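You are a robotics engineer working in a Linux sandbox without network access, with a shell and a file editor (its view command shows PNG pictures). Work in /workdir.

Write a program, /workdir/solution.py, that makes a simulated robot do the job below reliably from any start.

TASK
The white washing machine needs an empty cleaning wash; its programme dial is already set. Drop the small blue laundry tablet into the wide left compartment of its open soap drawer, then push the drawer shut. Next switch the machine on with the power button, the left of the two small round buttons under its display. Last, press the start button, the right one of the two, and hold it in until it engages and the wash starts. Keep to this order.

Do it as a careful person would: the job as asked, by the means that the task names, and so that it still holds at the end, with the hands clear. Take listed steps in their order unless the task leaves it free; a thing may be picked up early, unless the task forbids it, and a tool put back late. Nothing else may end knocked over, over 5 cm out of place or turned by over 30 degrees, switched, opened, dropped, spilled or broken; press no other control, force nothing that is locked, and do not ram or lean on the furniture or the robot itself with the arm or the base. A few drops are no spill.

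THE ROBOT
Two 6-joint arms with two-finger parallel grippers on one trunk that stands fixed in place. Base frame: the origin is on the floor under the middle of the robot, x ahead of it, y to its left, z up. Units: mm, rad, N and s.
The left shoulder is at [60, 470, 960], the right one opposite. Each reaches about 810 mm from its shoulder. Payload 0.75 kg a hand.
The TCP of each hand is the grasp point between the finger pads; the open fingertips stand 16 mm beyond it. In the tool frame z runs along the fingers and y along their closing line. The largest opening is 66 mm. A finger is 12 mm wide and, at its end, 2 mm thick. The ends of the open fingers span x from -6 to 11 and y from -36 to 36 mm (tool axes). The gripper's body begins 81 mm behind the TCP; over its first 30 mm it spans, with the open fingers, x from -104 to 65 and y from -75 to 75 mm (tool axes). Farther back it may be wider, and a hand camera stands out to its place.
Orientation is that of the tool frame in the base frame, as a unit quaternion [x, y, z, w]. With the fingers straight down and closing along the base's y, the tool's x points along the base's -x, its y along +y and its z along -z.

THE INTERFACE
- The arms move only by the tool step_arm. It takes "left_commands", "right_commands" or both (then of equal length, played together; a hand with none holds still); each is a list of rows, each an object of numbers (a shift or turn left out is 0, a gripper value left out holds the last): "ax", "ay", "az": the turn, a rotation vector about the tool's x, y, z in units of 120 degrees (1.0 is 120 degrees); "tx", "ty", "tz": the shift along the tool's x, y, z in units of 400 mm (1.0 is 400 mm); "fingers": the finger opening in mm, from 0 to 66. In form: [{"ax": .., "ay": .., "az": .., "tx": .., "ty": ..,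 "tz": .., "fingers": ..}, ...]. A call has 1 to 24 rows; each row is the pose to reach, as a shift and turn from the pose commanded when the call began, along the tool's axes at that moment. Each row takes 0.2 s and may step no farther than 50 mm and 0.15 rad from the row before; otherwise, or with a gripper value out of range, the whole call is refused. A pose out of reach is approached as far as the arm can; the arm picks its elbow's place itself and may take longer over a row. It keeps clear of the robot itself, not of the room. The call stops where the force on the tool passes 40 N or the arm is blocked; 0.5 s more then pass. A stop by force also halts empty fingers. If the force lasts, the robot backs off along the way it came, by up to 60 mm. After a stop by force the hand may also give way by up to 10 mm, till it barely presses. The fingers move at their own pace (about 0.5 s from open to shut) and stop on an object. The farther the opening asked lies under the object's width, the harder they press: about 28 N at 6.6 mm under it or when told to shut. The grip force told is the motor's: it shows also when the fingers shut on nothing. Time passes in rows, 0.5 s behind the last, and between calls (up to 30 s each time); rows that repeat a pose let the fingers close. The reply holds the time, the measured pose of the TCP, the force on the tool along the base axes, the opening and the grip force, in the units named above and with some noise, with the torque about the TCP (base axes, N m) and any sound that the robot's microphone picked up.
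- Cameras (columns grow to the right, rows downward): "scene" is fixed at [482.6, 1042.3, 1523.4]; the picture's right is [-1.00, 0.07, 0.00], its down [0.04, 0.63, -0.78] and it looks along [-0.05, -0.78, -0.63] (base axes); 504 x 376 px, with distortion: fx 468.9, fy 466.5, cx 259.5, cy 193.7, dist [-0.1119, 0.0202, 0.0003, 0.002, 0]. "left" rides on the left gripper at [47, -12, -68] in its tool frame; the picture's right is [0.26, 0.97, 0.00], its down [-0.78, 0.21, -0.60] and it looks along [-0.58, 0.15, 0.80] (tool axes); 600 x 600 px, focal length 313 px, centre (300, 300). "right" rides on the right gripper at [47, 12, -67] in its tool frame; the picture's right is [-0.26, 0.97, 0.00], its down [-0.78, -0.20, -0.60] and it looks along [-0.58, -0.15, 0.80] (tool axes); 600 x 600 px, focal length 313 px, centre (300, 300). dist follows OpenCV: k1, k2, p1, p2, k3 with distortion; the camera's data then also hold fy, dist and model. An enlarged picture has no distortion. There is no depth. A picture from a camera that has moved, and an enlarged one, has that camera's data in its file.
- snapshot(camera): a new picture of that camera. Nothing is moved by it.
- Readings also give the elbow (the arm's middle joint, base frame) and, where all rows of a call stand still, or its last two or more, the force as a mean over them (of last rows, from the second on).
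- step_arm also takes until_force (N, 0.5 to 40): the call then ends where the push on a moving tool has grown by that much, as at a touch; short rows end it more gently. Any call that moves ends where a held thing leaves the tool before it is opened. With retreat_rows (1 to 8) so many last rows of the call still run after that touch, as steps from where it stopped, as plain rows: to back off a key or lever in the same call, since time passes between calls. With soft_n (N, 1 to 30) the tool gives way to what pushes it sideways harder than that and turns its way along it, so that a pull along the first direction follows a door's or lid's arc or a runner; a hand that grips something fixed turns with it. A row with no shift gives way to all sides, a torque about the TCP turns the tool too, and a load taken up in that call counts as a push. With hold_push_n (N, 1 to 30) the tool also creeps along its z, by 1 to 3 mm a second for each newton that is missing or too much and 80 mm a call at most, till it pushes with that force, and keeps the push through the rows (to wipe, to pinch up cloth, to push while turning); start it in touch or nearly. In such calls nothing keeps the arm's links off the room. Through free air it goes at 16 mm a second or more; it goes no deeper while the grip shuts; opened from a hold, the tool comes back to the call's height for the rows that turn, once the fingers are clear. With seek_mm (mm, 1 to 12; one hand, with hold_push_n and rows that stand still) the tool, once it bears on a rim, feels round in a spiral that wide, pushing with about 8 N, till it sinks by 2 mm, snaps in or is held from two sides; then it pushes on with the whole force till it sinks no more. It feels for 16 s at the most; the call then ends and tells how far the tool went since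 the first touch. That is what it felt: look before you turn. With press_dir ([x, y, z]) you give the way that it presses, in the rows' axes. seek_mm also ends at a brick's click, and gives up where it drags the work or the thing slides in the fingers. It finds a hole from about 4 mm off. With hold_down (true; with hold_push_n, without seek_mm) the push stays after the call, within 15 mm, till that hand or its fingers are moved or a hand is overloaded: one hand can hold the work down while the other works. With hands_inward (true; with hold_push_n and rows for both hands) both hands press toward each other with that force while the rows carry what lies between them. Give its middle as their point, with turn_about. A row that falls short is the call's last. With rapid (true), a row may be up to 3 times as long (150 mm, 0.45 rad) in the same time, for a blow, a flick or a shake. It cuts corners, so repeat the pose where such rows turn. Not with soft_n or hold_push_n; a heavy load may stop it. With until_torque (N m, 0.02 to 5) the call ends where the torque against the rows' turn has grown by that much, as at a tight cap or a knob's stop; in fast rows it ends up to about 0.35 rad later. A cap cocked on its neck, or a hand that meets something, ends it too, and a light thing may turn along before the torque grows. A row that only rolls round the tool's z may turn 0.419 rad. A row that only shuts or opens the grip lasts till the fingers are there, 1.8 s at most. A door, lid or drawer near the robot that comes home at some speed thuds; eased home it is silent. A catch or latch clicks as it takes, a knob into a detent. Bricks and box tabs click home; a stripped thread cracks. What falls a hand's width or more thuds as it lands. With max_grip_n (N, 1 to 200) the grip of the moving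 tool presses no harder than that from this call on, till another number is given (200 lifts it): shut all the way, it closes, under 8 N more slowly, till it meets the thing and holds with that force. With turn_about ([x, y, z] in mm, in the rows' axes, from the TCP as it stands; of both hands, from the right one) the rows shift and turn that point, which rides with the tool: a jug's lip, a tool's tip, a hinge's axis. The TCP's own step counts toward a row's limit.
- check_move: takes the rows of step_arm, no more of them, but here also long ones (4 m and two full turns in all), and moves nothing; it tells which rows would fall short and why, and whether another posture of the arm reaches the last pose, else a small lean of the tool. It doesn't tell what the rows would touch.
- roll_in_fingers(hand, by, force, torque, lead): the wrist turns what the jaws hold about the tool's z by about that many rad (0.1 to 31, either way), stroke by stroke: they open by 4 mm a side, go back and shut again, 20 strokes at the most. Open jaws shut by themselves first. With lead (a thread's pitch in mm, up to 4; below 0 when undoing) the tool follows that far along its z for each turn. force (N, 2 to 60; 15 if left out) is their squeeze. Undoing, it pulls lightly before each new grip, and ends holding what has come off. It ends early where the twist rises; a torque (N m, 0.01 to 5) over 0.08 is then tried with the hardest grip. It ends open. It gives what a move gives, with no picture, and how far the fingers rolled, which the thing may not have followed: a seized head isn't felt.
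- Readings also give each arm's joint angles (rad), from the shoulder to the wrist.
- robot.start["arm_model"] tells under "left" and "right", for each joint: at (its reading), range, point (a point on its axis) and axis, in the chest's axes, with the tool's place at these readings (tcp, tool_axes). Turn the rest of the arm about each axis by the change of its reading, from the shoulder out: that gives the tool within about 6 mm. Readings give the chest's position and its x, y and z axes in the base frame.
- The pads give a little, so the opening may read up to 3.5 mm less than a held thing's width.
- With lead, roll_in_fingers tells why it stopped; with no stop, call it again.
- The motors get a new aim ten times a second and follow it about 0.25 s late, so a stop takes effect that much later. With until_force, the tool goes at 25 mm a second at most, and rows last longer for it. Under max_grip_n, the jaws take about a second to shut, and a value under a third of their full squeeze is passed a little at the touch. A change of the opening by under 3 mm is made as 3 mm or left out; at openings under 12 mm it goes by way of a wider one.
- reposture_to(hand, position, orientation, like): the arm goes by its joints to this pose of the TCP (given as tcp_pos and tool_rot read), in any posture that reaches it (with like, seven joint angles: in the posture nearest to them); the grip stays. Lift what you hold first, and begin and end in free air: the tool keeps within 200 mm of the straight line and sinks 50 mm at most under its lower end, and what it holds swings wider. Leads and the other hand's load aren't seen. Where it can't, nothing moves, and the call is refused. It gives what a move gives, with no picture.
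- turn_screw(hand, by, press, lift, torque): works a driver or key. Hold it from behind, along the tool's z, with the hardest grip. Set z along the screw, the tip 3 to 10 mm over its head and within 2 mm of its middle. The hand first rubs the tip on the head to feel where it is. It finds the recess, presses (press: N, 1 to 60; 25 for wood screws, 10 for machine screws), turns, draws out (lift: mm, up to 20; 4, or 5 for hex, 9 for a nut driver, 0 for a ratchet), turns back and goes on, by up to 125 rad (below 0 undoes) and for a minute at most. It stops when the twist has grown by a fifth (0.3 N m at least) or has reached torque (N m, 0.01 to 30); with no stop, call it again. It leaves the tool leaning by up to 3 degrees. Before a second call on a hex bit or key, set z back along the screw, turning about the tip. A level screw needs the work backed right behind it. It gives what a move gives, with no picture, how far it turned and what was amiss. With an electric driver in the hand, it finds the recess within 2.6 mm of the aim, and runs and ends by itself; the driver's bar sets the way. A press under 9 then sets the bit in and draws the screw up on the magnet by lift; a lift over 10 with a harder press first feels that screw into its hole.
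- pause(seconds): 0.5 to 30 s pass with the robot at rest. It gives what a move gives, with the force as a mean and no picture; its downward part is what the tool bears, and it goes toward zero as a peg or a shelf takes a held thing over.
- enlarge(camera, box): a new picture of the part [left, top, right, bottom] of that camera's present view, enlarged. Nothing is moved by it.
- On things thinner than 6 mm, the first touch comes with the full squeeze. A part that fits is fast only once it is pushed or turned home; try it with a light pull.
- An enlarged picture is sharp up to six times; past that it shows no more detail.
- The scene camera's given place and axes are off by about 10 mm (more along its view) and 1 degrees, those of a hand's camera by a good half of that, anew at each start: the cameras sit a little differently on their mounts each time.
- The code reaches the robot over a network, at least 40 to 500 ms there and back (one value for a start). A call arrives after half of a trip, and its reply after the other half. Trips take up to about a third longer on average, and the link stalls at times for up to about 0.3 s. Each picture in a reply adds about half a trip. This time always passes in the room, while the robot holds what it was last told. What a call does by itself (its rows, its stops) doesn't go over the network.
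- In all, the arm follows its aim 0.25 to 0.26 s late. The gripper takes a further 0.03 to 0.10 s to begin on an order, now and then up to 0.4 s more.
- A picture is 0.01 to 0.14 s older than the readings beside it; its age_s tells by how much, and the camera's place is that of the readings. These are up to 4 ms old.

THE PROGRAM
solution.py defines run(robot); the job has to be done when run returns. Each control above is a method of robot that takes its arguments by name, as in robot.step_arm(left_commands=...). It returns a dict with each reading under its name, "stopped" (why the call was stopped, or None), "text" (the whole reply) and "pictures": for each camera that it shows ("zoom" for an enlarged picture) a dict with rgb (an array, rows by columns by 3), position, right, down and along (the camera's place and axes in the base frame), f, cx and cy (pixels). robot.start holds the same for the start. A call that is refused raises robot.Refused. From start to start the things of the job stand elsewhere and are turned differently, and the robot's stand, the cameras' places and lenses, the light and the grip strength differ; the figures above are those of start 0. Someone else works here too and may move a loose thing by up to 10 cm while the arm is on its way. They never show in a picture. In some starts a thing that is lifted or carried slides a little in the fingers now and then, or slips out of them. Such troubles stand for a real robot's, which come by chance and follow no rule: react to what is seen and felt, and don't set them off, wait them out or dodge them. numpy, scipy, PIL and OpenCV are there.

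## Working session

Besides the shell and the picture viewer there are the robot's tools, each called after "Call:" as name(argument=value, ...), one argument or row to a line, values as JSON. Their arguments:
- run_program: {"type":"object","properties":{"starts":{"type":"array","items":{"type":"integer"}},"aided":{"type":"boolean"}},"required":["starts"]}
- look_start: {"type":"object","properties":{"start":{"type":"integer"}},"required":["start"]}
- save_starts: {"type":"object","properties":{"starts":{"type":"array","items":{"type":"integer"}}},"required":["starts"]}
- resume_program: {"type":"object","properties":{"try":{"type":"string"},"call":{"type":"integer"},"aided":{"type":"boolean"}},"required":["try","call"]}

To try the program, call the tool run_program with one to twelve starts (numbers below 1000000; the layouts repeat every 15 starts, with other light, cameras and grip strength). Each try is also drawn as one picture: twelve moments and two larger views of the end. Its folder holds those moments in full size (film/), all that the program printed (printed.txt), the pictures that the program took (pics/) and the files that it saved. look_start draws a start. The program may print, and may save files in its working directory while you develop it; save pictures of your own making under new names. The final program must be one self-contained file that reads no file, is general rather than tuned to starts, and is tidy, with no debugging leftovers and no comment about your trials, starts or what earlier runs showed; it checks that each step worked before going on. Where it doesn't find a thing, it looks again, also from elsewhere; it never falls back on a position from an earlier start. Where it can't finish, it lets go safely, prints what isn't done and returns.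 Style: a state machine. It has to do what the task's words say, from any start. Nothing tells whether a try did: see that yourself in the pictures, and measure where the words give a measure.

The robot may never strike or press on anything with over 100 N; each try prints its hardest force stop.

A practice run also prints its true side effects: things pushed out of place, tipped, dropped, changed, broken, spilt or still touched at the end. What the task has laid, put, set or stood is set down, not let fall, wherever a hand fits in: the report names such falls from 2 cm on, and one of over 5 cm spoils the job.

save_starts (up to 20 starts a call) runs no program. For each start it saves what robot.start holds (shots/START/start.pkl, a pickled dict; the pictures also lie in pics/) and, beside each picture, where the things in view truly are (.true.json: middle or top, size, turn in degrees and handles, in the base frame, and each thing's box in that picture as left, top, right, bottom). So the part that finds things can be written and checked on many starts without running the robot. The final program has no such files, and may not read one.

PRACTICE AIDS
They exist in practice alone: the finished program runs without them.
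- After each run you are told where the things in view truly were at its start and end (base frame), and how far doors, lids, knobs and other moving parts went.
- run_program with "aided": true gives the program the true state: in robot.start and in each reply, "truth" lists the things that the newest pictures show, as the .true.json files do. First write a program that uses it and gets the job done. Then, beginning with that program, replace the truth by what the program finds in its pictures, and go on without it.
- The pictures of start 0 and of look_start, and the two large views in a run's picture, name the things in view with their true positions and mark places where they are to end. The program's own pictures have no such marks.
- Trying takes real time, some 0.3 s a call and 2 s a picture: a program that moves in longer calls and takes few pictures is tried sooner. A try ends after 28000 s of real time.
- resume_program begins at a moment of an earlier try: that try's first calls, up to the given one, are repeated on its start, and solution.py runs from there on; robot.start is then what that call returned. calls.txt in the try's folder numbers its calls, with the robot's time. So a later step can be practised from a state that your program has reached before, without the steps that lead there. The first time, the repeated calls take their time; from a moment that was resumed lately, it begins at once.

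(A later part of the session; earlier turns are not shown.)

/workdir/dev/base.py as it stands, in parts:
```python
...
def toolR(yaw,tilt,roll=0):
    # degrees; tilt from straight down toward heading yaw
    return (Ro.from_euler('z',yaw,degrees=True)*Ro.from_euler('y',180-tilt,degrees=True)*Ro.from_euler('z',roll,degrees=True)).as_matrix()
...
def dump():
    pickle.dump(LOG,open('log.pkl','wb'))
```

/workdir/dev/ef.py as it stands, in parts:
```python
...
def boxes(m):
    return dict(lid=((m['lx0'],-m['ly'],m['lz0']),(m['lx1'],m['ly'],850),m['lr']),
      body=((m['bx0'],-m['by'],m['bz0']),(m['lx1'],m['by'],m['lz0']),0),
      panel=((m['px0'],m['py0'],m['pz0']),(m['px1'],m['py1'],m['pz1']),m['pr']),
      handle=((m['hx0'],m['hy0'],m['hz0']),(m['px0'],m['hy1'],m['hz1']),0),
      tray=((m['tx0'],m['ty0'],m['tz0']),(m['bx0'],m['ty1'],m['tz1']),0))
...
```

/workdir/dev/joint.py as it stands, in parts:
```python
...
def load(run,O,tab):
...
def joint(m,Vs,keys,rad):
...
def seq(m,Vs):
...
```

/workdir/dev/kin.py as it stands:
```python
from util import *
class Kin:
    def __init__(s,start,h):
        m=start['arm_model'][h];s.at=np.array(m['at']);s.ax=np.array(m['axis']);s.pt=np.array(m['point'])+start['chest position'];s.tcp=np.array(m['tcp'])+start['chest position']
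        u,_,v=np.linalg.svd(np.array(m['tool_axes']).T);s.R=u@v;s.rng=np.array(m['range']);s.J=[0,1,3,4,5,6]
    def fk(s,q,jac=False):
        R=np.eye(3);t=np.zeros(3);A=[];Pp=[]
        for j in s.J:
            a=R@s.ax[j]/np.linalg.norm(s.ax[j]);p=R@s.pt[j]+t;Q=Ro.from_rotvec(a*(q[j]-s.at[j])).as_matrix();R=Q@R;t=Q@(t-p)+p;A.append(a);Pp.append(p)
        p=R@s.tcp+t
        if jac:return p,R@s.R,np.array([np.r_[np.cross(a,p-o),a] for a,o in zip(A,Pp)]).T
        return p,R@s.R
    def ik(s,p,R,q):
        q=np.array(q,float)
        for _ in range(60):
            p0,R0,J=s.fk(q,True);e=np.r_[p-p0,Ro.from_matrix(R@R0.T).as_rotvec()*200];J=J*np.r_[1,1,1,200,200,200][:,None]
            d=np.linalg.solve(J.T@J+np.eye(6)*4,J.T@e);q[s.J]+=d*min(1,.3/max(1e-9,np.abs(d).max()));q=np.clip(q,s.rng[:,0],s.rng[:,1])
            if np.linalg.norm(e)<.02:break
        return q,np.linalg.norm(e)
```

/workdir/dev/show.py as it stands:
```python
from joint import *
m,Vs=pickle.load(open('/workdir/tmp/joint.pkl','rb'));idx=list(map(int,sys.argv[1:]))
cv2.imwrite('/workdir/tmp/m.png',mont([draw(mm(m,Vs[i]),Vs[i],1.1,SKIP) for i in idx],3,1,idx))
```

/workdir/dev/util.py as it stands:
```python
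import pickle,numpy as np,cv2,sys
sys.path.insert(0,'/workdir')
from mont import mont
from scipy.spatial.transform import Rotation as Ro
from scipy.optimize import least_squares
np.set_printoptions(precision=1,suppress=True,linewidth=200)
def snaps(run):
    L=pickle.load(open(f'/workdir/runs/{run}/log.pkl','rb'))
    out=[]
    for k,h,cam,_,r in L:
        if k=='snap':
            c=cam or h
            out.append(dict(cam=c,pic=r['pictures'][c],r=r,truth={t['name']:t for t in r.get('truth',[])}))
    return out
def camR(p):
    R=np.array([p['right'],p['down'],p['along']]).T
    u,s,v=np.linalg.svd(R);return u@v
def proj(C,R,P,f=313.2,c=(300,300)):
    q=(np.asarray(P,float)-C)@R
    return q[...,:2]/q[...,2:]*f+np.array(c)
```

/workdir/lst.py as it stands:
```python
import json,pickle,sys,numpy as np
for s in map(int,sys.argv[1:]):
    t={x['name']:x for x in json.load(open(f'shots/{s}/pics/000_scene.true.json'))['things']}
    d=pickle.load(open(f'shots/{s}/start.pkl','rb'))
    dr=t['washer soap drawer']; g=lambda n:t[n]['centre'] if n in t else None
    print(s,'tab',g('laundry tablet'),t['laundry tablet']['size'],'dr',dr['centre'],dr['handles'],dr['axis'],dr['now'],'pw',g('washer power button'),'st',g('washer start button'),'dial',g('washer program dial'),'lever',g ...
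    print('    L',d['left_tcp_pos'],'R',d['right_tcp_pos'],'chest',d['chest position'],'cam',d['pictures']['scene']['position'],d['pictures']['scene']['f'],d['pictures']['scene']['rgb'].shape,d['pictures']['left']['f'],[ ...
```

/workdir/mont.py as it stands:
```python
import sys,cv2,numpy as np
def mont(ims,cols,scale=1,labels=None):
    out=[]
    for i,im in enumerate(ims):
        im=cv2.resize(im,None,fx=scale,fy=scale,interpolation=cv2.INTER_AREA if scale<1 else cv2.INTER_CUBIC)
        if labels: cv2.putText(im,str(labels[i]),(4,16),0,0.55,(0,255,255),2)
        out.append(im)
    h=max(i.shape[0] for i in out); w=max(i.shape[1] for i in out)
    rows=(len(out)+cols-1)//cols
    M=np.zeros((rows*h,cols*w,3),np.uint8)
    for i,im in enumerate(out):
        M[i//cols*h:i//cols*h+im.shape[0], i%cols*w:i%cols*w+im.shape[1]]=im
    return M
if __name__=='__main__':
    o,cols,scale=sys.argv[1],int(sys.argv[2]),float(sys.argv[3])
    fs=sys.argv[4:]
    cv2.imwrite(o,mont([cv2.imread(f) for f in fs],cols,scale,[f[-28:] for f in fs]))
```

View /workdir/start0/pics/000_scene.png

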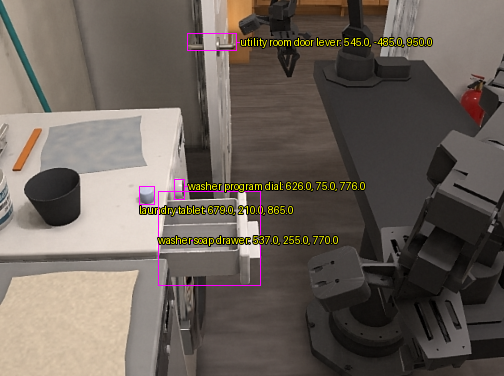

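```bash
cd /workdir; cat dev/e2.py; echo ------; cat dev/e3.py; ls runs/004_start6/pics runs/005_start1/pics; cat runs/004_start6/printed.txt | head -50; cat shots/0/pics/000_scene.true.json | head -c 3000
```

```text
def run(robot):
    T=truth(robot.start)
    L=Arm(robot,'left');R=Arm(robot,'right')
    pw=np.array(T['washer power button']['centre']);X0=pw[0]+2;Y0=pw[1]+130
    def P(x,y,z):return [X0+x,Y0+y,z]
    L.go(P(-250,300,1030),toolR(0,0),66);L.snap()
    L.go(P(-200,210,1030),toolR(0,0),66);L.snap()
    L.go(P(-130,240,1030),toolR(0,0),66);L.snap()
    L.go(P(-130,240,960),toolR(0,0),66);L.snap()
    L.go(P(-90,250,1000),toolR(0,0),66);L.snap()
    L.go(P(-90,250,920),toolR(0,0),66);L.snap()
    L.go(P(-90,250,920),toolR(0,0),32);L.snap()
    L.go(P(-90,250,920),toolR(0,0),0);L.snap()
    L.go(P(-120,250,950),toolR(0,0,60),66);L.snap()
    L.go(P(-120,250,950),toolR(0,0,-60),66);L.snap()
    L.go(P(-120,380,920),toolR(-60,20,0),66);L.snap()
    L.go(P(-290,330,900),toolR(-20,10,0),66);L.snap()
    L.go(P(-290,230,820),toolR(-20,20,0),66);L.snap()
    L.go(P(-280,210,800),toolR(-20,35,0),66);L.snap();L.snap('scene')
    L.go(P(-280,300,1000),toolR(0,10),66)
    L.go([300,600,1050],toolR(0,10),66)
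    R.go(P(-250,-120,1000),toolR(0,0),66);R.snap()
    R.go(P(-250,-170,900),toolR(0,20),66);R.snap()
    R.go(P(-200,-170,830),toolR(0,35),66);R.snap()
    R.go(P(-140,-170,800),toolR(0,45),66);R.snap()
    R.go(P(-100,-170,790),toolR(0,50),66);R.snap()
    R.go(P(-100,-170,790),toolR(0,50),0);R.snap()
    R.go(P(-100,-170,830),toolR(15,60),0);R.snap()
    R.go(P(-150,-60,850),toolR(40,40),66);R.snap()
    R.go(P(-200,0,860),toolR(50,40),66);R.snap()
    R.snap('scene')
    dump()
------
def zoom(robot,P,h=60):
    p=robot.start['pictures']['scene'];v=np.array(P)-p['position'];u=np.array([v@p['right'],v@p['down']])/(v@p['along'])*p['f']+[p['cx'],p['cy']]
    r=robot.enlarge(camera='scene',box=[int(u[0]-h),int(u[1]-h),int(u[0]+h),int(u[1]+h)]);LOG.append(('snap','left','zoom',None,r))
def run(robot):
    L=Arm(robot,'left');R=Arm(robot,'right')
    p=robot.start['pictures']['scene']
    P=np.array([450,230,1000.])
    v=P-p['position'];v/=np.linalg.norm(v)
    z=np.array([0,0,-1.]);z-=v*(z@v);z/=np.linalg.norm(z)
    y=np.cross(z,v)
    A=np.array([v,y,z]).T
    B=A@Ro.from_euler('z',90,degrees=True).as_matrix()
    if B[0,0]>0:B=A@Ro.from_euler('z',-90,degrees=True).as_matrix()
    L.go(P,B,66);L.go(P,B,66);zoom(robot,P-60*z,75);LOG.append(('pose',None,None,None,L.last))
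    L.go(P,A,32);L.go(P,A,32);zoom(robot,P-60*z,75);LOG.append(('pose',None,None,None,L.last))
    L.go(P,A,0);zoom(robot,P-60*z,75);LOG.append(('pose',None,None,None,L.last))
    dump()
runs/004_start6/pics:
000_left.json
000_left.png
000_right.json
000_right.png
000_scene.json
000_scene.png
002_left.json
002_left.png
004_left.json
004_left.png
007_left.json
007_left.png
009_left.json
009_left.png
011_left.json
011_left.png
014_left.json
014_left.png
016_left.json
016_left.png
018_left.json
018_left.png
021_left.json
021_left.png
024_left.json
024_left.png
027_left.json
027_left.png
029_left.json
029_left.png
031_left.json
031_left.png
034_left.json
034_left.png
035_scene.json
035_scene.png
040_right.json
040_right.png
042_right.json
042_right.png
044_right.json
044_right.png
047_right.json
047_right.png
049_right.json
049_right.png
051_right.json
051_right.png
054_right.json
054_right.png
056_right.json
056_right.png
059_right.json
059_right.png
060_scene.json
060_scene.png

runs/005_start1/pics:
000_left.json
000_left.png
000_right.json
000_right.png
000_scene.json
000_scene.png
003_zoom.json
003_zoom.png
007_zoom.json
007_zoom.png
009_zoom.json
009_zoom.png
 left t 1.6 to [ 336.  250. 1030.] err [ 1.3 -3.7 -4.9] [ 0.6  1.  -0.1] F [13.5, -10.7, 4.3] open 66.1 None []
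 left t 3.6 to [ 386.  160. 1030.] err [1.2 7.5 8.8] [-0.9 -0.8 -0. ] F [-13.3, 12.3, -7.9] open 66.1 None []
 left t 5.4 to [ 456.  190. 1030.] err [-4.2 -4.9  2.2] [-0.1  0.   0.3] F [-18.7, 13.0, -9.7] open 66.1 None []
 left t 7.2 to [456. 190. 960.] err [ 2.1 -1.4  6.3] [-0.3 -0.3 -0.2] F [2.3, -2.0, 5.4] open 66.1 None []
 left t 9.0 to [ 496.  200. 1000.] err [-3.3  0.1 -7.2] [0.3 0.3 0.1] F [-21.3, 12.6, -7.1] open 66.1 None []
 left t 10.9 to [496. 200. 920.] err [3.8 0.7 4.7] [-0.3 -0.5  0.1] F [2.2, -2.2, 5.9] open 66.1 None []
 left t 12.5 to [496. 200. 920.] err [ 0.8  2.4 -2.2] [0.1 0.  0. ] F [4.8, -3.4, 5.7] open 32.0 None []
 left t 14.1 to [496. 200. 920.] err [-1.7  0.4 -2.7] [ 0.2  0.3 -0.1] F [-14.6, 9.9, -1.5] open 0.0 None []
 left t 17.3 to [466. 200. 950.] err [  1.9  -0.9 -17.2] [1.2 1.6 0.5] F [15.9, -9.7, -2.3] open 66.1 None []
 left t 22.3 to [466. 200. 950.] err [-0.8  0.5 -0.5] [-0.1 -0.1 -0.9] F [12.8, -7.5, -2.4] open 66.1 None []
 left t 27.3 to [466. 330. 920.] err [-0.1 -2.2  5.2] [-0.9 -0.4  0.6] F [15.2, -4.5, -2.8] open 66.1 None []
 left t 30.0 to [296. 280. 900.] err [2.6 3.  3.3] [ 0.1 -0.7 -0.1] F [10.8, -8.3, -3.9] open 66.1 None []
 left t 32.2 to [296. 180. 820.] err [-6.6  3.4  2.6] [ 0.  -0.5  0.3] F [-6.1, 10.4, 3.4] open 66.1 None []
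 left t 34.2 to [306. 160. 800.] err [ 6.2 -8.9  5.3] [-1.1  0.1  0.1] F [1.6, -1.1, 4.8] open 66.1 None []
 left t 37.4 to [ 306.  250. 1000.] err [ -2.5   3.2 -13.1] [ 2.1  0.7 -0.7] F [-0.1, -1.3, -7.7] open 66.1 None []
 left t 40.0 to [ 300.  600. 1050.] err [-3.8 -5.3 -3.7] [-1.7 -0.7 -0.1] F [-7.8, -6.7, -7.5] open 66.1 None []
 right t 41.3 to [ 336. -170. 1000.] err [ 0.3  3.  -5.9] [-0.9  1.1 -0. ] F [12.4, 14.5, 3.4] open 66.1 None []
 right t 43.6 to [ 336. -220.  900.] err [ 1.5 -2.   1.4] [ 0.3 -0.3 -0.5] F [11.2, 11.4, -2.8] open 66.1 None []
 right t 45.6 to [ 386. -220.  830.] err [ 2.1  5.2 13.4] [ 1.4 -1.4  0.1] F [0.8, 4.5, 5.9] open 66.1 None []
 right t 47.5 to [ 446. -220.  800.] err [-2.8 -2.4 -4.5] [0.  0.8 0.3] F [-8.5, -7.5, 6.8] open 66.1 None []
 right t 49.3 to [ 486. -220.  790.] err [-1.3  2.5 -1.7] [-0.1 -0.1  0.2] F [-8.9, -7.5, 7.6] open 66.1 None []
 right t 51.4 to [ 486. -220.  790.] err [ 1.9 -0.6 -1.5] [-0.5 -0.2 -0.1] F [-2.7, -1.8, 1.1] open 0.0 None []
 right t 53.5 to [ 486. -220.  830.] err [ -0.3  -0.3 -12.1] [-0.5  1.3 -0.4] F [9.1, 9.6, -11.0] open 0.0 None []
 right t 56.5 to [ 436. -110.  850.] err [-1.8 -3.7 -5. ] [-0.9 -0.3  0.5] F [-0.8, -4.0, -5.7] open 66.1 None []
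 right t 58.5 to [386. -50. 860.] err [-0.4 -2.6  1.4] [-0.2 -0.2 -0.2] F [-2.0, -4.9, -9.5] open 66.1 None []
{"time_s": 0.0, "things": [{"name": "laundry tablet", "centre": [679.0, 210.0, 865.0], "size": [32.0, 32.0, 30.0], "yaw": -157.0, "tilt": 0, "foot_top_z": [850.0, 880.0], "box": [139, 186, 154, 204]}, {"name": "washer soap drawer", "centre": [537.0, 255.0, 770.0], "handles": [[432.0, 260.0, 751.0]], "moves": "slides", "axis": [-1.0, 0.0, 0.0], "now": 180.0, "shut_open": [0.0, 200.0], "box": [158, 191, 260, 285]}, {"name": "washer power button", "centre": [634.0, -80.0, 760.0], "handles": [[632.0, -80.0, 760.0]], "moves": "slides", "axis": [1.0, 0.0, 0.0], "now": -0.0, "shut_open": [0.0, 2.0]}, {"name": "washer start button", "centre": [634.0, -185.0, 760.0], "handles": [[632.0, -185.0, 760.0]], "moves": "slides", "axis": [1.0, 0.0, 0.0], "now": -0.0, "shut_open": [0.0, 2.0]}, {"name": "washer program dial", "centre": [626.0, 75.0, 776.0], "handles": [[624.0, 75.0, 776.0]], "moves": "turns", "axis": [1.0, 0.0, 0.0], "pivot": [636.0, 75.0, 776.0], "now": 45.0, "shut_open": [0.0, 315.0], "box": [174, 179, 184, 199]}, {"name": "dryer program dial", "centre": [606.0, 695.0, 776.0], "handles": [[604.0, 695.0, 776.0]], "moves": "turns", "axis": [1.0, 0.0, 0.0], "pivot": [616.0, 695.0, 776.0], "now": 0.0, "shut_open": [0.0, 315.0]}, {"name": "utility room door lever", "centre": [545.0, -485.0, 950.0], "handles": [[615.0, -521.0, 950.0]], "moves": "turns", "axis": [1.0, -0.04, 0.0], "pivot": [567.0, -454.0, 950.0], "now": -0.0, "shut_open": [0.0, 40.0], "box": [187, 33, 236, 50]}]}
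```

```bash
cd /workdir/dev; python3 - <<'E'
import re
s=open('ef.py').read()
s=s.replace("lid=((m['lx0'],-m['ly'],m['lz0'])","lid=((m['lx0'],m['ly0'],m['lz0'])").replace("body=((m['bx0'],-m['by'],m['bz0'])","body=((m['bx0'],m['by0'],m['bz0'])")
open('ef.py','w').write(s)
E
cat > j2.py <<'E'
from joint import *
m,Vs=pickle.load(open('/workdir/tmp/joint.pkl','rb'))
print({k:round(v,1) for k,v in m.items()})
m.update(ly0=-302,by0=-301,br=7.8,dy0=-281,dy1=-130.5,dz0=780,dz1=811,dx=0)
keys=[k for k in m if k not in('tx0','tz0','hz0','fy0','fy1','tw','ty1','bx','br')]
seq(m,Vs)
for rnd in range(2):
    good=[v for v in Vs if v.inl>.4*v.n and np.abs(v.x[:3]).max()<30]
    for rad in (5,3,3):joint(m,good,keys,rad)
    print(len(good),{k:round(v,1) for k,v in m.items()},flush=True)
    seq(m,Vs)
for i,v in enumerate(Vs):print(i,v.run,v.h,v.x,v.inl,v.n)
pickle.dump((m,Vs),open('/workdir/tmp/joint2.pkl','wb'))
E
time python3 j2.py
```

```text
{'lx0': 0.6, 'lx1': 540.2, 'ly': 291.8, 'lz0': 833.0, 'lr': 2.1, 'bx0': 3.2, 'by': 291.2, 'bz0': 43.3, 'px0': -176.2, 'px1': -156.8, 'py0': 80.0, 'py1': 288.6, 'pz0': 733.4, 'pz1': 825.4, 'pr': 4.6, 'hx0': -201.6, 'hy0': 125.8, 'hy1': 243.7, 'hz0': 745, 'hz1': 768.6, 'tx0': -160, 'ty0': 96.6, 'ty1': 267, 'tz0': 738, 'tz1': 816.5, 'tw': 3, 'd1': 138.2, 'd2': 181.2, 'dz': 814.8, 'dx': -1.2, 'dy0': -268.0, 'dy1': -123.4, 'dz0': 783.2, 'dz1': 813.2, 'fz0': 726.8, 'fy0': -298, 'fy1': 78, 'fx': 2.1, 'br': 12.2, 'tr': 4.0, 'bx': -4}
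57 {'lx0': 0.1, 'lx1': 546.9, 'ly': 292.0, 'lz0': 832.4, 'lr': 1.1, 'bx0': 3.5, 'by': 291.4, 'bz0': 27.1, 'px0': -179.8, 'px1': -160.2, 'py0': 78.1, 'py1': 288.7, 'pz0': 733.0, 'pz1': 825.9, 'pr': 4.6, 'hx0': -205.5, 'hy0': 124.3, 'hy1': 243.4, 'hz0': 745, 'hz1': 768.5, 'tx0': -160, 'ty0': 94.9, 'ty1': 267, 'tz0': 738, 'tz1': 816.7, 'tw': 3, 'd1': 136.8, 'd2': 180.4, 'dz': 814.9, 'dx': -1.3, 'dy0': -278.4, 'dy1': -130.4, 'dz0': 780.8, 'dz1': 811.7, 'fz0': 724.1, 'fy0': -298, 'fy1': 78, 'fx': 1.5, 'br': 7.8, 'tr': 3.5, 'bx': -4, 'ly0': -301.4, 'by0': -302.8}
58 {'lx0': -0.9, 'lx1': 547.7, 'ly': 292.2, 'lz0': 832.5, 'lr': 1.4, 'bx0': 2.9, 'by': 291.6, 'bz0': 23.6, 'px0': -181.1, 'px1': -161.5, 'py0': 77.5, 'py1': 288.7, 'pz0': 732.7, 'pz1': 826.0, 'pr': 4.7, 'hx0': -206.9, 'hy0': 123.8, 'hy1': 243.2, 'hz0': 745, 'hz1': 768.4, 'tx0': -160, 'ty0': 94.2, 'ty1': 267, 'tz0': 738, 'tz1': 816.6, 'tw': 3, 'd1': 136.3, 'd2': 180.0, 'dz': 814.7, 'dx': -2.4, 'dy0': -279.2, 'dy1': -130.7, 'dz0': 780.9, 'dz1': 811.9, 'fz0': 723.0, 'fy0': -298, 'fy1': 78, 'fx': 1.4, 'br': 7.8, 'tr': 3.4, 'bx': -4, 'ly0': -302.8, 'by0': -304.2}
0 004_start6 left [-2.8 -8.1 -2.7 -1.5 -2.1  3.3] 352 373
1 004_start6 left [-3.1 -8.  -2.2 -1.7 -1.9  3.3] 440 488
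2 004_start6 left [-2.7 -8.3 -2.2 -1.4 -2.1  3.4] 449 540
3 004_start6 left [-3.1 -6.7 -1.8 -1.7 -2.1  3.3] 428 522
4 004_start6 left [-3.9 -8.9 -2.2 -1.  -2.3  3.3] 301 376
5 004_start6 left [-1.7 -7.5 -0.8 -1.4 -1.7  3.5] 320 352
6 004_start6 left [-3.4 -7.6 -1.2 -1.2 -2.1  3.3] 290 310
7 004_start6 left [-3.1 -6.6 -1.4 -1.5 -2.   3.2] 234 262
8 004_start6 left [-6.5 -7.3 -2.1 -1.2 -1.8  3.2] 520 681
9 004_start6 left [-1.2 -6.3  0.1 -0.7 -2.3  3.2] 212 249
10 004_start6 left [-5.3 -6.2  0.6 -1.  -0.6  3.5] 346 460
11 004_start6 left [-4.9 -7.7  1.  -2.5 -1.5  3. ] 258 335
12 004_start6 left [-6.9 -8.   1.  -3.4 -0.1  2. ] 500 551
13 004_start6 left [-11.2  -6.1   1.2  -3.1   2.1   1.1] 394 474
14 004_start6 right [-5.1  9.8 -5.4 -0.1 -4.7  0.1] 472 490
15 004_start6 right [-7.9 11.8 -0.6  1.1 -3.6  2.9] 441 462
16 004_start6 right [-15.3  15.    0.4   1.5  -1.    4.7] 457 462
17 004_start6 right [-19.2  16.3  -2.3   1.1   0.3   4.9] 397 411
18 004_start6 right [-20.5  17.6  -6.    0.7  -0.5   4.7] 398 415
19 004_start6 right [-12.4  26.4  -9.3  -0.2  -0.7   2.2] 128 135
20 004_start6 right [-22.7  14.8  -5.7  -0.5   1.4   4.9] 304 336
21 004_start6 right [-34.6  18.2   1.5   0.9  -2.    3.7] 222 480
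22 004_start6 right [ -5.6  21.6 -13.6   1.2  -2.4   3.8] 258 485
23 004_start2 left [ 1.6  1.9  0.7  1.4  1.6 -0.1] 324 342
24 004_start2 left [ 1.6  2.8  0.5  1.6  1.4 -0. ] 398 441
25 004_start2 left [ 1.4  2.4  1.1  1.2  1.7 -0. ] 343 422
26 004_start2 left [ 0.7  1.7  1.5  1.3  1.6 -0. ] 354 438
27 004_start2 left [ 0.3  0.6  1.4  1.4  1.6 -0.1] 264 314
28 004_start2 left [0.7 0.9 1.8 1.3 1.7 0. ] 264 310
29 004_start2 left [0.3 0.7 1.9 1.3 1.7 0. ] 255 284
30 004_start2 left [ 0.3  0.8  1.9  1.3  1.6 -0. ] 170 184
31 004_start2 left [0.3 0.3 2.  1.  1.  0. ] 438 708
32 004_start2 left [-0.1  1.8  0.2  0.9  2.2 -0.1] 174 204
33 004_start2 left [-0.4 -3.5  1.4  0.1  1.2 -0.2] 340 498
34 004_start2 left [0.2 0.4 3.2 1.6 1.3 0.5] 254 342
35 004_start2 left [3.9 2.9 1.4 2.  0.4 0.8] 528 590
36 004_start2 left [ 8.6  0.9  2.8  0.6 -1.4  1.3] 398 474
37 004_start2 right [-3.5  3.6 -2.5 -2.3 -3.   3. ] 470 494
38 004_start2 right [-5.1  6.4  0.1 -2.2 -2.6  4.6] 468 491
39 004_start2 right [-7.6 11.5  1.  -2.3 -1.9  4.8] 445 457
40 004_start2 right [-10.8  12.8  -1.4  -2.5  -2.    4.9] 373 384
41 004_start2 right [-11.9  13.9  -3.7  -2.7  -2.6   4.6] 403 419
42 004_start2 right [-6.9 20.4 -4.2 -3.4 -2.2  3. ] 139 148
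43 004_start2 right [-10.3  14.3   0.4  -2.8  -1.    4.7] 340 367
44 004_start2 right [-7.5  8.4  0.1 -2.4 -3.2  4.5] 364 461
45 004_start2 right [-8.2  7.3  1.1 -1.8 -3.7  4. ] 366 434
46 003_start7 left [ 5.9  4.2 -2.1  3.3  0.7 -0.4] 302 320
47 003_start7 left [ 3.8  1.9  0.5  2.9  1.5 -0.4] 403 420
48 003_start7 left [ 2.7  2.8  0.3  2.7  1.3 -0.7] 444 488
49 003_start7 left [ 3.   0.5  1.6  2.8  1.8 -0.5] 486 522
50 003_start7 left [ 2.8  1.7  0.7  2.5  1.7 -0.1] 265 306
51 003_start7 left [ 3.2  1.6 -1.3  3.   1.5 -0.6] 310 403
52 003_start7 left [ 2.9  1.7 -4.9  2.7  1.4 -0.7] 357 469
53 003_start7 right [-1.6 -2.9  8.6  1.2  3.2 -1.3] 446 465
54 003_start7 right [ 3.4 -4.8  3.1 -0.1  0.4 -4.6] 338 359
55 003_start7 right [ 4.8 -7.8 -6.5  0.3 -3.5 -4.7] 326 356
56 003_start7 right [ 4.1 -8.9 -6.3  0.3 -3.4 -4.9] 198 204
57 003_start7 right [ 9.6 -8.6 -1.1  0.3 -1.3 -6.1] 147 162
real	2m32.578s
user	2m31.499s
sys	0m0.874s
```

```bash
cd /workdir/dev; cat > a6.py <<'E'
from kin import *
from base import toolR
np.set_printoptions(precision=2,suppress=True,linewidth=200)
st=pickle.load(open('/workdir/shots/0/start.pkl','rb'))
print(list(st.keys()))
for h in ('left','right'):print(h,st['arm_model'][h]['range'])
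K=Kin(st,'right');q0=st['right_joint angles']
for P in ([580,-285,760],[630,-80,760],[480,-285,760]):
  for tilt in (45,60,75,90):
    for yaw in (0,20):
      q,e=K.ik(np.array(P,float),toolR(yaw,tilt),q0);print(P,tilt,yaw,q,round(e,1))
K=Kin(st,'left');q0=st['left_joint angles']
for P in ([626,22,865],[679,210,865]):
  az=np.degrees(np.arctan2(P[1]-470,P[0]-60))
  for tilt in (40,50,60):
      q,e=K.ik(np.array(P,float),toolR(az,tilt),q0);print(P,tilt,round(az),q,round(e,1))
for P in ([508,199,775],[558,299,775],[558,199,900]):
  for yaw in (-90,90):
      q,e=K.ik(np.array(P,float),toolR(yaw,0),q0);print(P,yaw,q,round(e,1))
E
python3 a6.py; cd ..; python3 lst.py | head -20
```

```text
['stopped', 'text', 'time_s', 'left_tcp_pos', 'left_tool_rot', 'left_contact_force', 'left_wrist_torque', 'left_opening', 'left_finger_force', 'left_joint angles', 'left_elbow', 'right_tcp_pos', 'right_tool_rot', 'right_contact_force', 'right_wrist_torque', 'right_opening', 'right_finger_force', 'right_joint angles', 'right_elbow', 'chest position', 'chest axes', 'pictures', 'arm_model']
left [[-3.05433, 3.05433], [-1.81514, 1.22173], [0.0, 0.0], [0.03491, 3.10669], [-3.05433, 3.05433], [-1.8326, 2.19911], [-3.05433, 3.05433]]
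right [[-3.05433, 3.05433], [-1.81514, 1.22173], [0.0, 0.0], [0.03491, 3.10669], [-3.05433, 3.05433], [-1.8326, 2.19911], [-3.05433, 3.05433]]
[580, -285, 760] 45 0 [ 0.45  0.73  0.    1.78 -1.87  0.33  2.22] 0.0
[580, -285, 760] 45 20 [ 0.34  0.71  0.    1.83 -0.04 -0.18  0.03] 0.0
[580, -285, 760] 60 0 [ 0.49  0.8   0.    1.87 -2.41  0.65  2.78] 0.0
[580, -285, 760] 60 20 [ 0.34  0.78  0.    1.93 -3.05  0.61  3.05] 16.8
[580, -285, 760] 75 0 [ 0.51  0.92  0.    1.88 -2.55  1.02  2.94] 0.0
[580, -285, 760] 75 20 [ 0.34  0.9   0.    1.95 -3.05  1.01  3.05] 25.1
[580, -285, 760] 90 0 [ 0.52  1.08  0.    1.8  -2.6   1.34  3.01] 0.0
[580, -285, 760] 90 20 [ 0.34  1.06  0.    1.88 -3.05  1.36  3.05] 30.6
[630, -80, 760] 45 0 [ 0.74  1.2   0.    0.75 -0.8   0.72  1.23] 0.0
[630, -80, 760] 45 20 [ 0.66  1.08  0.    1.   -0.64  0.37  0.84] 0.0
[630, -80, 760] 60 0 [ 0.78  1.19  0.    0.93 -1.4   0.66  1.81] 0.0
[630, -80, 760] 60 20 [ 0.68  1.08  0.    1.18 -2.    0.32  2.19] 0.0
[630, -80, 760] 75 0 [ 0.8   1.22  0.    0.96 -1.85  0.81  2.23] 29.2
[630, -80, 760] 75 20 [ 0.69  1.15  0.    1.23 -2.54  0.61  2.72] 0.0
[630, -80, 760] 90 0 [ 0.81  1.22  0.    0.93 -2.13  1.03  2.46] 108.7
[630, -80, 760] 90 20 [ 0.7   1.22  0.    1.16 -2.69  0.92  2.86] 42.6
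[480, -285, 760] 45 0 [ 0.59  0.59  0.    2.15 -2.16  0.49  2.66] 0.0
[480, -285, 760] 45 20 [ 0.44  0.56  0.    2.21 -2.98  0.42  3.05] 0.7
[480, -285, 760] 60 0 [ 0.64  0.7   0.    2.21 -2.39  0.86  2.96] 0.0
[480, -285, 760] 60 20 [ 0.45  0.68  0.    2.29 -3.02  0.88  3.05] 12.6
[480, -285, 760] 75 0 [ 0.68  0.86  0.    2.19 -2.44  1.24  3.05] 5.4
[480, -285, 760] 75 20 [ 0.46  0.86  0.    2.28 -3.03  1.3   3.05] 17.2
[480, -285, 760] 90 0 [ 0.7   1.04  0.    2.1  -2.44  1.57  3.05] 17.9
[480, -285, 760] 90 20 [ 0.47  1.05  0.    2.19 -3.02  1.67  3.05] 19.6
[626, 22, 865] 40 -38 [ 0.67  1.1   0.    0.55 -0.    0.79 -0.  ] 0.0
[626, 22, 865] 50 -38 [ 0.67  0.97  0.    0.89 -0.    0.41 -0.  ] 0.0
[626, 22, 865] 60 -38 [ 0.67  0.93  0.    1.07 -0.    0.09  0.  ] 0.0
[679, 210, 865] 40 -23 [ 0.4   0.83  0.    1.09 -0.    0.53 -0.  ] 0.0
[679, 210, 865] 50 -23 [ 0.4   0.78  0.    1.28 -0.    0.22 -0.  ] 0.0
[679, 210, 865] 60 -23 [ 0.4   0.77  0.    1.4   0.   -0.08 -0.  ] 0.0
[508, 199, 775] -90 [ 0.54  0.83  0.    1.25 -0.    1.07 -1.03] 0.0
[508, 199, 775] 90 [0.54 0.83 0.   1.25 0.   1.07 2.11] 0.0
[558, 299, 775] -90 [ 0.33  0.84  0.    1.23 -0.    1.08 -1.24] 0.0
[558, 299, 775] 90 [0.33 0.84 0.   1.23 0.   1.08 1.9 ] 0.0
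[558, 199, 900] -90 [ 0.5   0.87  0.    0.74 -0.    1.54 -1.07] 0.0
[558, 199, 900] 90 [0.5  0.87 0.   0.74 0.   1.54 2.07] 0.0
```

```bash
cd /workdir/dev; cat > a7.py <<'E'
from kin import *
np.set_printoptions(precision=1,suppress=True,linewidth=200)
for run,sn in (('004_start6',6),('004_start2',2)):
    st=pickle.load(open(f'/workdir/shots/{sn}/start.pkl','rb'));L=pickle.load(open(f'/workdir/runs/{run}/log.pkl','rb'))
    for h in ('left','right'):
        K=Kin(st,h);p=np.array(st[h+'_tcp_pos']);R=Ro.from_quat(st[h+'_tool_rot']).as_matrix();q0=np.array(st[h+'_joint angles'])
        for e in L:
            if e[0]=='step' and e[1]==h:
                r=e[2][-1];p=p+R@np.array([r['tx'],r['ty'],r['tz']])*400;R=R@Ro.from_rotvec(np.array([r['ax'],r['ay'],r['az']])*2*np.pi/3).as_matrix()
                q=np.array(e[4][h+'_joint angles']);qc,_=K.ik(p,R,q)
                print(h,'cmd-read',p-e[4][h+'_tcp_pos'],'dq',(qc-q)[K.J]*1000,'mv',(q-q0)[K.J]*1000,e[4][h+'_contact_force']);q0=q
print(e[4]['text'] if e[0]=='step' else [x for x in L if x[0]=='step'][-1][4]['text'])
E
python3 a7.py | cut -c1-200 | awk 'NR<=26 || NR>50'
```

```text
left cmd-read [-1.3  3.7  4.9] dq [ -4.1 -25.4  13.4  -2.5  -6.9  -1.9] mv [-365. -162.  373.    1. -204. -366.] [13.5, -10.7, 4.3]
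left cmd-read [-2.4 -3.6 -2.2] dq [13.1  4.6  0.2 -6.6 -4.7 14.3] mv [  68.  275. -415.   -1.  101.   71.] [-13.3, 12.3, -7.9]
left cmd-read [ 1.8  1.4 -4. ] dq [-0.9  1.8  8.3 -8.7 -9.6 -4.2] mv [-117.  173. -244.    0.   91. -113.] [-18.7, 13.0, -9.7]
left cmd-read [ -0.    3.4 -10.2] dq [ -0.8   2.8  27.9  -8.5 -22.2   0.8] mv [ -14.   11.  202.   -2. -220.  -23.] [2.3, -2.0, 5.4]
left cmd-read [ 3.3  2.8 -2.9] dq [ -5.2   7.3  -3.6 -10.4  -1.5  -6.3] mv [ -55.  101. -258.    0.  171.  -50.] [-21.3, 12.6, -7.1]
left cmd-read [-0.2  2.7 -7.6] dq [-1.5  8.  11.7 -8.6 -7.7 -4.5] mv [  -9.   28.  179.    0. -225.   -7.] [2.2, -2.2, 5.9]
left cmd-read [-1.   0.4 -5.4] dq [ 3.8  7.9  4.8 -7.6 -2.8  3.1] mv [  0.   0.  23.  -2. -11.  -4.] [4.8, -3.4, 5.7]
left cmd-read [ 0.7 -0.  -2.7] dq [ 1.   7.7 -4.2 -5.8 -0.5 -0.1] mv [7. 0. 2. 0. 4. 7.] [-14.6, 9.9, -1.5]
left cmd-read [-1.3  0.7 14.4] dq [  3.9 -37.8  13.9  -6.2  -7.   -6.6] mv [   29.   -72.    71.     0.    28. -1007.] [15.9, -9.7, -2.3]
left cmd-read [-1.   0.4 14.8] dq [  3.6 -33.8   4.9  -7.1  -0.    7.8] mv [   0.  -49.   25.    4.  -13. 2070.] [12.8, -7.5, -2.4]
left cmd-read [-0.7  2.3  8.3] dq [ -2.1 -24.3   4.  -10.3   1.5  -1.4] mv [ -371.  -305.   600.   345.  -516. -2632.] [15.2, -4.5, -2.8]
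left cmd-read [-3.   0.3  1.2] dq [ 11.3 -13.5   7.3 -11.4   1.2  14.3] mv [ 497. -305.  430. -445.  -68. 1435.] [10.8, -8.3, -3.9]
left cmd-read [ 4.  -2.9 -1.7] dq [ -5.2  14.8 -18.    5.3   1.1 -20.8] mv [ 302.  340.  -44. -415. -358.  686.] [-6.1, 10.4, 3.4]
left cmd-read [-2.4  6.  -7.1] dq [  1.5  11.8  15.1 -29.3   4.3  19.7] mv [  75.  129.    7. -913.  -66.  954.] [1.6, -1.1, 4.8]
left cmd-read [ 0.7 -1.4  8.1] dq [  2.3 -14.7 -11.7   1.9   7.3   4.6] mv [ -276.  -469.  -276.  1274.   820. -1218.] [-0.1, -1.3, -7.7]
left cmd-read [2.6 4.8 6.3] dq [ -0.1   7.  -28.5 -12.3   9.1   6.8] mv [-1394.  -262.    46.   281.   164. -1440.] [-7.8, -6.7, -7.5]
right cmd-read [-0.3 -3.   5.9] dq [ -2.  -28.2  18.2  -2.4 -14.7  -0.9] mv [ -72.  -60.  209.    0. -137.  -72.] [12.4, 14.5, 3.4]
right cmd-read [0.1 0.5 3.7] dq [  0.8 -15.1   7.1  -6.8 -10.2   1.4] mv [  44. -153.  587. -389. -656.  302.] [11.2, 11.4, -2.8]
right cmd-read [-1.  -3.5 -9. ] dq [ -4.2  16.6   9.3 -24.1  -8.9  13.1] mv [   1.  211.   71. -736. -269.  711.] [0.8, 4.5, 5.9]
right cmd-read [ 1.5 -1.3 -4.9] dq [ -1.3  17.5  -4.4 -19.4  10.6   9.5] mv [ -82.  228.  -70. -562.    9.  485.] [-8.5, -7.5, 6.8]
right cmd-read [ 2.8 -3.8 -2.9] dq [ -8.6   9.7  -2.7 -13.6   8.5   0.6] mv [ -43.  107. -104. -180.   54.  124.] [-8.9, -7.5, 7.6]
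right cmd-read [ 0.9 -3.1 -1.4] dq [ -6.4   1.6   3.9 -14.5   0.5   6.1] mv [-9.  2. -4.  2.  4. -9.] [-2.7, -1.8, 1.1]
right cmd-read [ 1.1 -2.6 10.7] dq [ -7.2 -26.8  15.1 -21.8  10.1   5. ] mv [ -70.  -81.  161. -648.   47.  387.] [9.1, 9.6, -11.0]
right cmd-read [ 1.3  0.6 14.9] dq [ -1.5 -33.8   6.8  19.8   0.7 -19.1] mv [  115.   -99.  -236.  1945.  -508. -2216.] [-0.8, -4.0, -5.7]
right cmd-read [ 1.5  2.9 13.9] dq [ -0.8 -25.7  -1.9  20.1  -1.9 -20.7] mv [ 138.   -7.  -58.  335.   47. -347.] [-2.0, -4.9, -9.5]
left cmd-read [0.1 2.5 6.2] dq [ -3.4 -15.3  -2.1  -4.5   4.7  -4.3] mv [-496. -340.  572.    7. -231. -494.] [12.6, -7.8, 5.4]
time_s: 51.1
left_tcp_pos: [298.3, 603.1, 1052.7]
left_tool_rot: [-0.002, 0.995, -0.012, 0.095]
left_contact_force: [-0.9, -2.3, -1.2]
left_wrist_torque: [0.22, -0.08, 0.06]
left_opening: 65.8
left_finger_force: 0.0
left_joint angles: [-0.602, -0.382, 0.0, 1.991, 0.129, 1.389, -0.613]
left_elbow: [13.1, 438.0, 1261.0]
right_tcp_pos: [388.2, 2.0, 874.5]
right_tool_rot: [-0.394, 0.849, 0.15, 0.32]
right_contact_force: [-8.3, -12.4, 2.2]
right_wrist_torque: [0.31, -0.22, 0.11]
right_opening: 65.9
right_finger_force: 0.1
right_joint angles: [0.99, 0.501, 0.0, 1.672, -0.302, 0.26, 0.384]
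right_elbow: [167.8, -306.2, 1195.0]
right joints allow a turn about the tool's z of: [2.618, -3.491]
chest position: [-0.2, 0.0, 960.0]
chest axes: [[1.0, 0.0, 0.0], [0.0, 1.0, 0.0], [0.0, 0.0, 1.0]]
```

```bash
cd /workdir/dev; sed -i 's/joint.pkl/joint2.pkl/' show.py; python3 show.py 16 18 20 1 9 12
```

```text
(no output)
```

View /workdir/tmp/m.png

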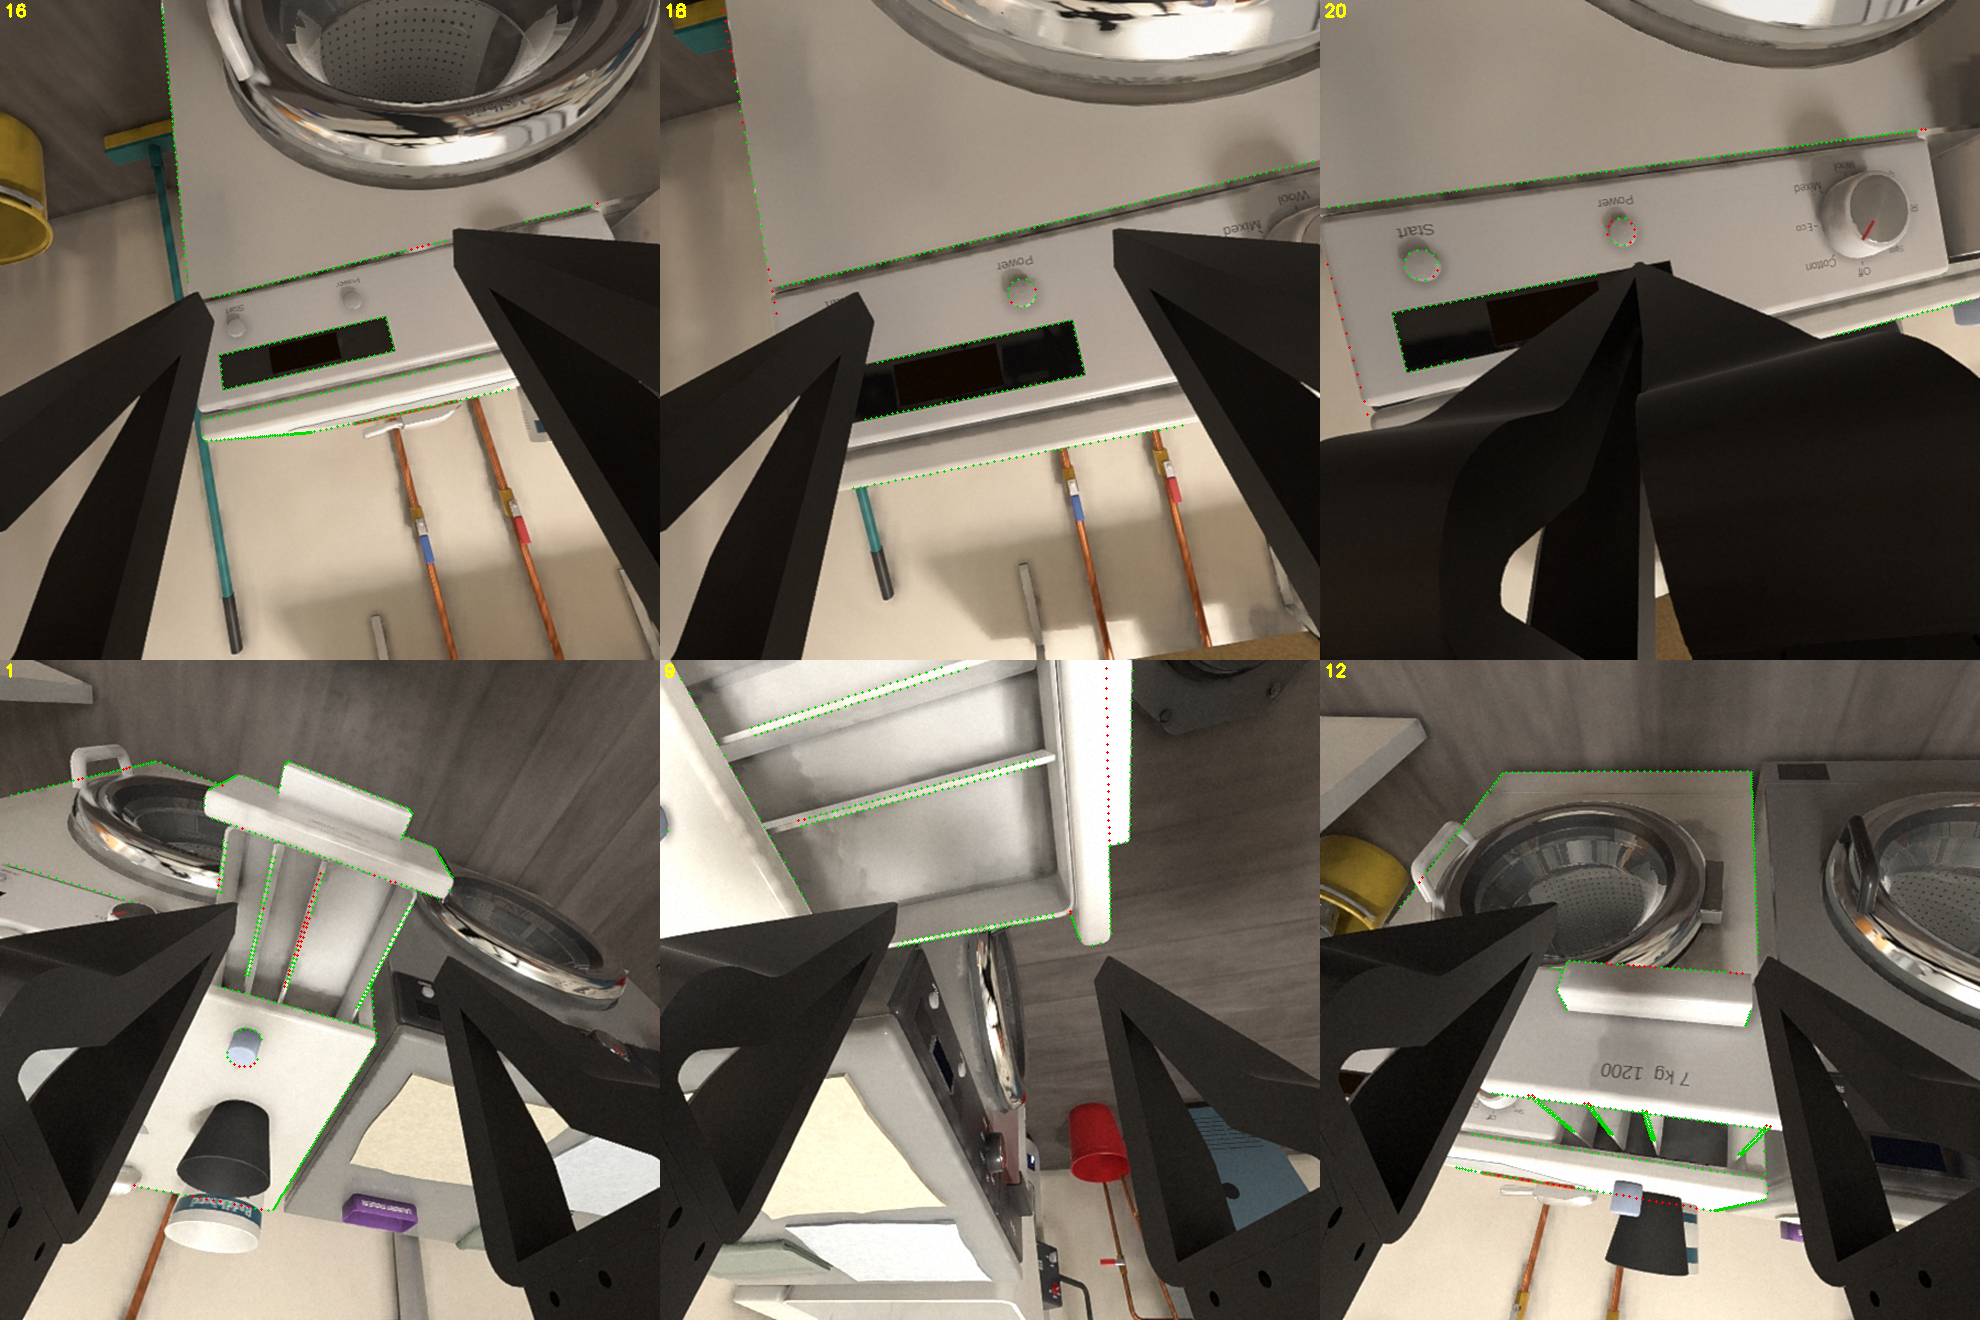

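```bash
cd /workdir/dev; cat > a8.py <<'E'
from util import *
import json
ims=[]
for s in range(60):
    d=pickle.load(open(f'/workdir/shots/{s}/start.pkl','rb'));p=d['pictures']['scene']
    if s==0:print({k:v for k,v in p.items() if k!='rgb'})
    T={t['name']:t for t in json.load(open(f'/workdir/shots/{s}/pics/000_scene.true.json'))['things']}
    b=T['laundry tablet'].get('box')
    if b is None:print(s,'nobox');continue
    cx,cy=(b[0]+b[2])//2,(b[1]+b[3])//2
    rgb=p['rgb'].astype(float);bl=np.log((rgb[...,2]+10)/(rgb[...,0]+10))
    w=np.median(bl[cy-14:cy+15,cx-14:cx+15]);t=bl[cy-3:cy+4,cx-3:cx+4].mean()
    if s<30:
        c=cv2.getRectSubPix(p['rgb'][...,::-1].copy(),(90,70),(cx,cy));g=cv2.getRectSubPix(np.clip((bl-w)*600+60,0,255).astype(np.uint8),(90,70),(cx,cy))
        ims.append(np.vstack([c,cv2.cvtColor(g,cv2.COLOR_GRAY2BGR)]))
    print(s,b[2]-b[0],rgb[cy-3:cy+4,cx-3:cx+4].mean((0,1)),round(w,2),round(t-w,2),end=' | ')
cv2.imwrite('/workdir/tmp/m.png',mont(ims,10,1.5))
E
python3 a8.py
```

```text
{'position': array([ 482.6, 1042.3, 1523.4]), 'right': array([-1. ,  0.1,  0. ]), 'down': array([ 0. ,  0.6, -0.8]), 'along': array([-0.1, -0.8, -0.6]), 'f': 468.9, 'cx': 259.5, 'cy': 193.7, 'fy': 466.5, 'dist': array([-0.1,  0. ,  0. ,  0. ,  0. ]), 'model': 'radial', 'age_s': 0.1}
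0 15 [156.4 159.9 175.9] -0.08 0.2 | 1 21 [171.4 177.9 198.2] -0.0 0.14 | 2 16 [161.7 171.9 190.9] -0.04 0.19 | 3 13 [197.7 190.3 198.7] -0.12 0.12 | 4 19 [171.5 179.2 200.4] -0.04 0.19 | 5 20 [164.1 168.2 186.1] -0.03 0.15 | 6 21 [208.1 212.4 223.8] -0.11 0.18 | 7 17 [163.8 178.2 215.1] 0.1 0.16 | 8 15 [149.5 162.4 185.7] 0.0 0.21 | 9 18 [178.6 192.6 224. ] 0.03 0.18 | 10 14 [222.3 216.1 223.1] -0.14 0.15 | 11 18 [208.7 212.6 227.1] -0.08 0.16 | 12 20 [177.8 194.2 221. ] 0.06 0.15 | 13 14 [168.6 174.2 185.7] -0.09 0.18 | 14 11 [160.7 162.9 181.7] -0.06 0.18 | 15 14 [160.8 169.2 189.4] -0.06 0.21 | 16 15 [154.  162.4 179.9] -0.05 0.19 | 17 16 [149.4 156.2 177.1] -0.04 0.2 | 18 18 [184.8 198.3 225.6] 0.04 0.16 | 19 17 [189.3 195.3 212.9] -0.05 0.16 | 20 20 [191.8 197.3 216.4] -0.05 0.16 | 21 13 [180.2 186.8 201.9] -0.03 0.14 | 22 19 [200.  202.2 222.5] -0.05 0.16 | 23 11 [168.1 184.2 219.5] 0.07 0.19 | 24 20 [162.9 172.3 193.3] -0.03 0.19 | 25 12 [167.5 172.1 184.9] -0.11 0.2 | 26 14 [174.7 190.8 214.1] 0.03 0.18 | 27 21 [195.4 202.1 215.6] -0.02 0.11 | 28 15 [142.1 145.9 161.2] -0.08 0.2 | 29 15 [196.3 210.3 232.7] -0.03 0.19 | 30 21 [162.2 166.8 181.2] -0.07 0.18 | 31 14 [175.9 180.4 199.3] -0.08 0.2 | 32 17 [163.9 177.7 204.2] 0.01 0.2 | 33 17 [165.7 171.4 193.2] -0.02 0.17 | 34 18 [156.7 164.5 189.4] -0.03 0.21 | 35 20 [153.8 169.9 195.2] 0.03 0.19 | 36 14 [193.2 196.1 212.1] -0.07 0.16 | 37 18 [177.1 182.1 203.4] -0.06 0.19 | 38 14 [170.4 172.6 193.1] -0.04 0.16 | 39 20 [135.5 151.2 175.8] 0.08 0.17 | 40 15 [171.5 180.3 202.9] -0.03 0.19 | 41 21 [207.3 213.9 224.8] -0.06 0.13 | 42 19 [177.6 195.3 219. ] 0.0 0.2 | 43 14 [161.1 173.1 198.9] 0.0 0.2 | 44 15 [151.5 159.1 174.5] -0.07 0.2 | 45 15 [180.6 199.5 233.7] 0.06 0.19 | 46 11 [172.7 194.7 213.3] 0.05 0.17 | 47 10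 [131.1 141.1 155.5] -0.04 0.2 | 48 9 [158.9 167.7 190. ] -0.02 0.2 | 49 19 [156.6 165.3 177.5] -0.06 0.18 | 50 21 [194.2 209.9 244. ] 0.03 0.19 | 51 15 [195.1 197.5 212.2] -0.05 0.13 | 52 17 [161.8 171.4 191.9] -0.03 0.2 | 53 14 [165.9 174.4 194.4] -0.02 0.17 | 54 22 [185.9 185.6 197.5] -0.07 0.13 | 55 14 [148.2 158.4 182.2] -0.01 0.21 | 56 15 [169.9 175.2 197.5] -0.05 0.19 | 57 21 [166.1 174.4 201.4] 0.0 0.18 | 58 19 [194.8 206.6 228.7] -0.04 0.2 | 59 18 [191.7 212.  247.6] 0.07 0.17 | 
```

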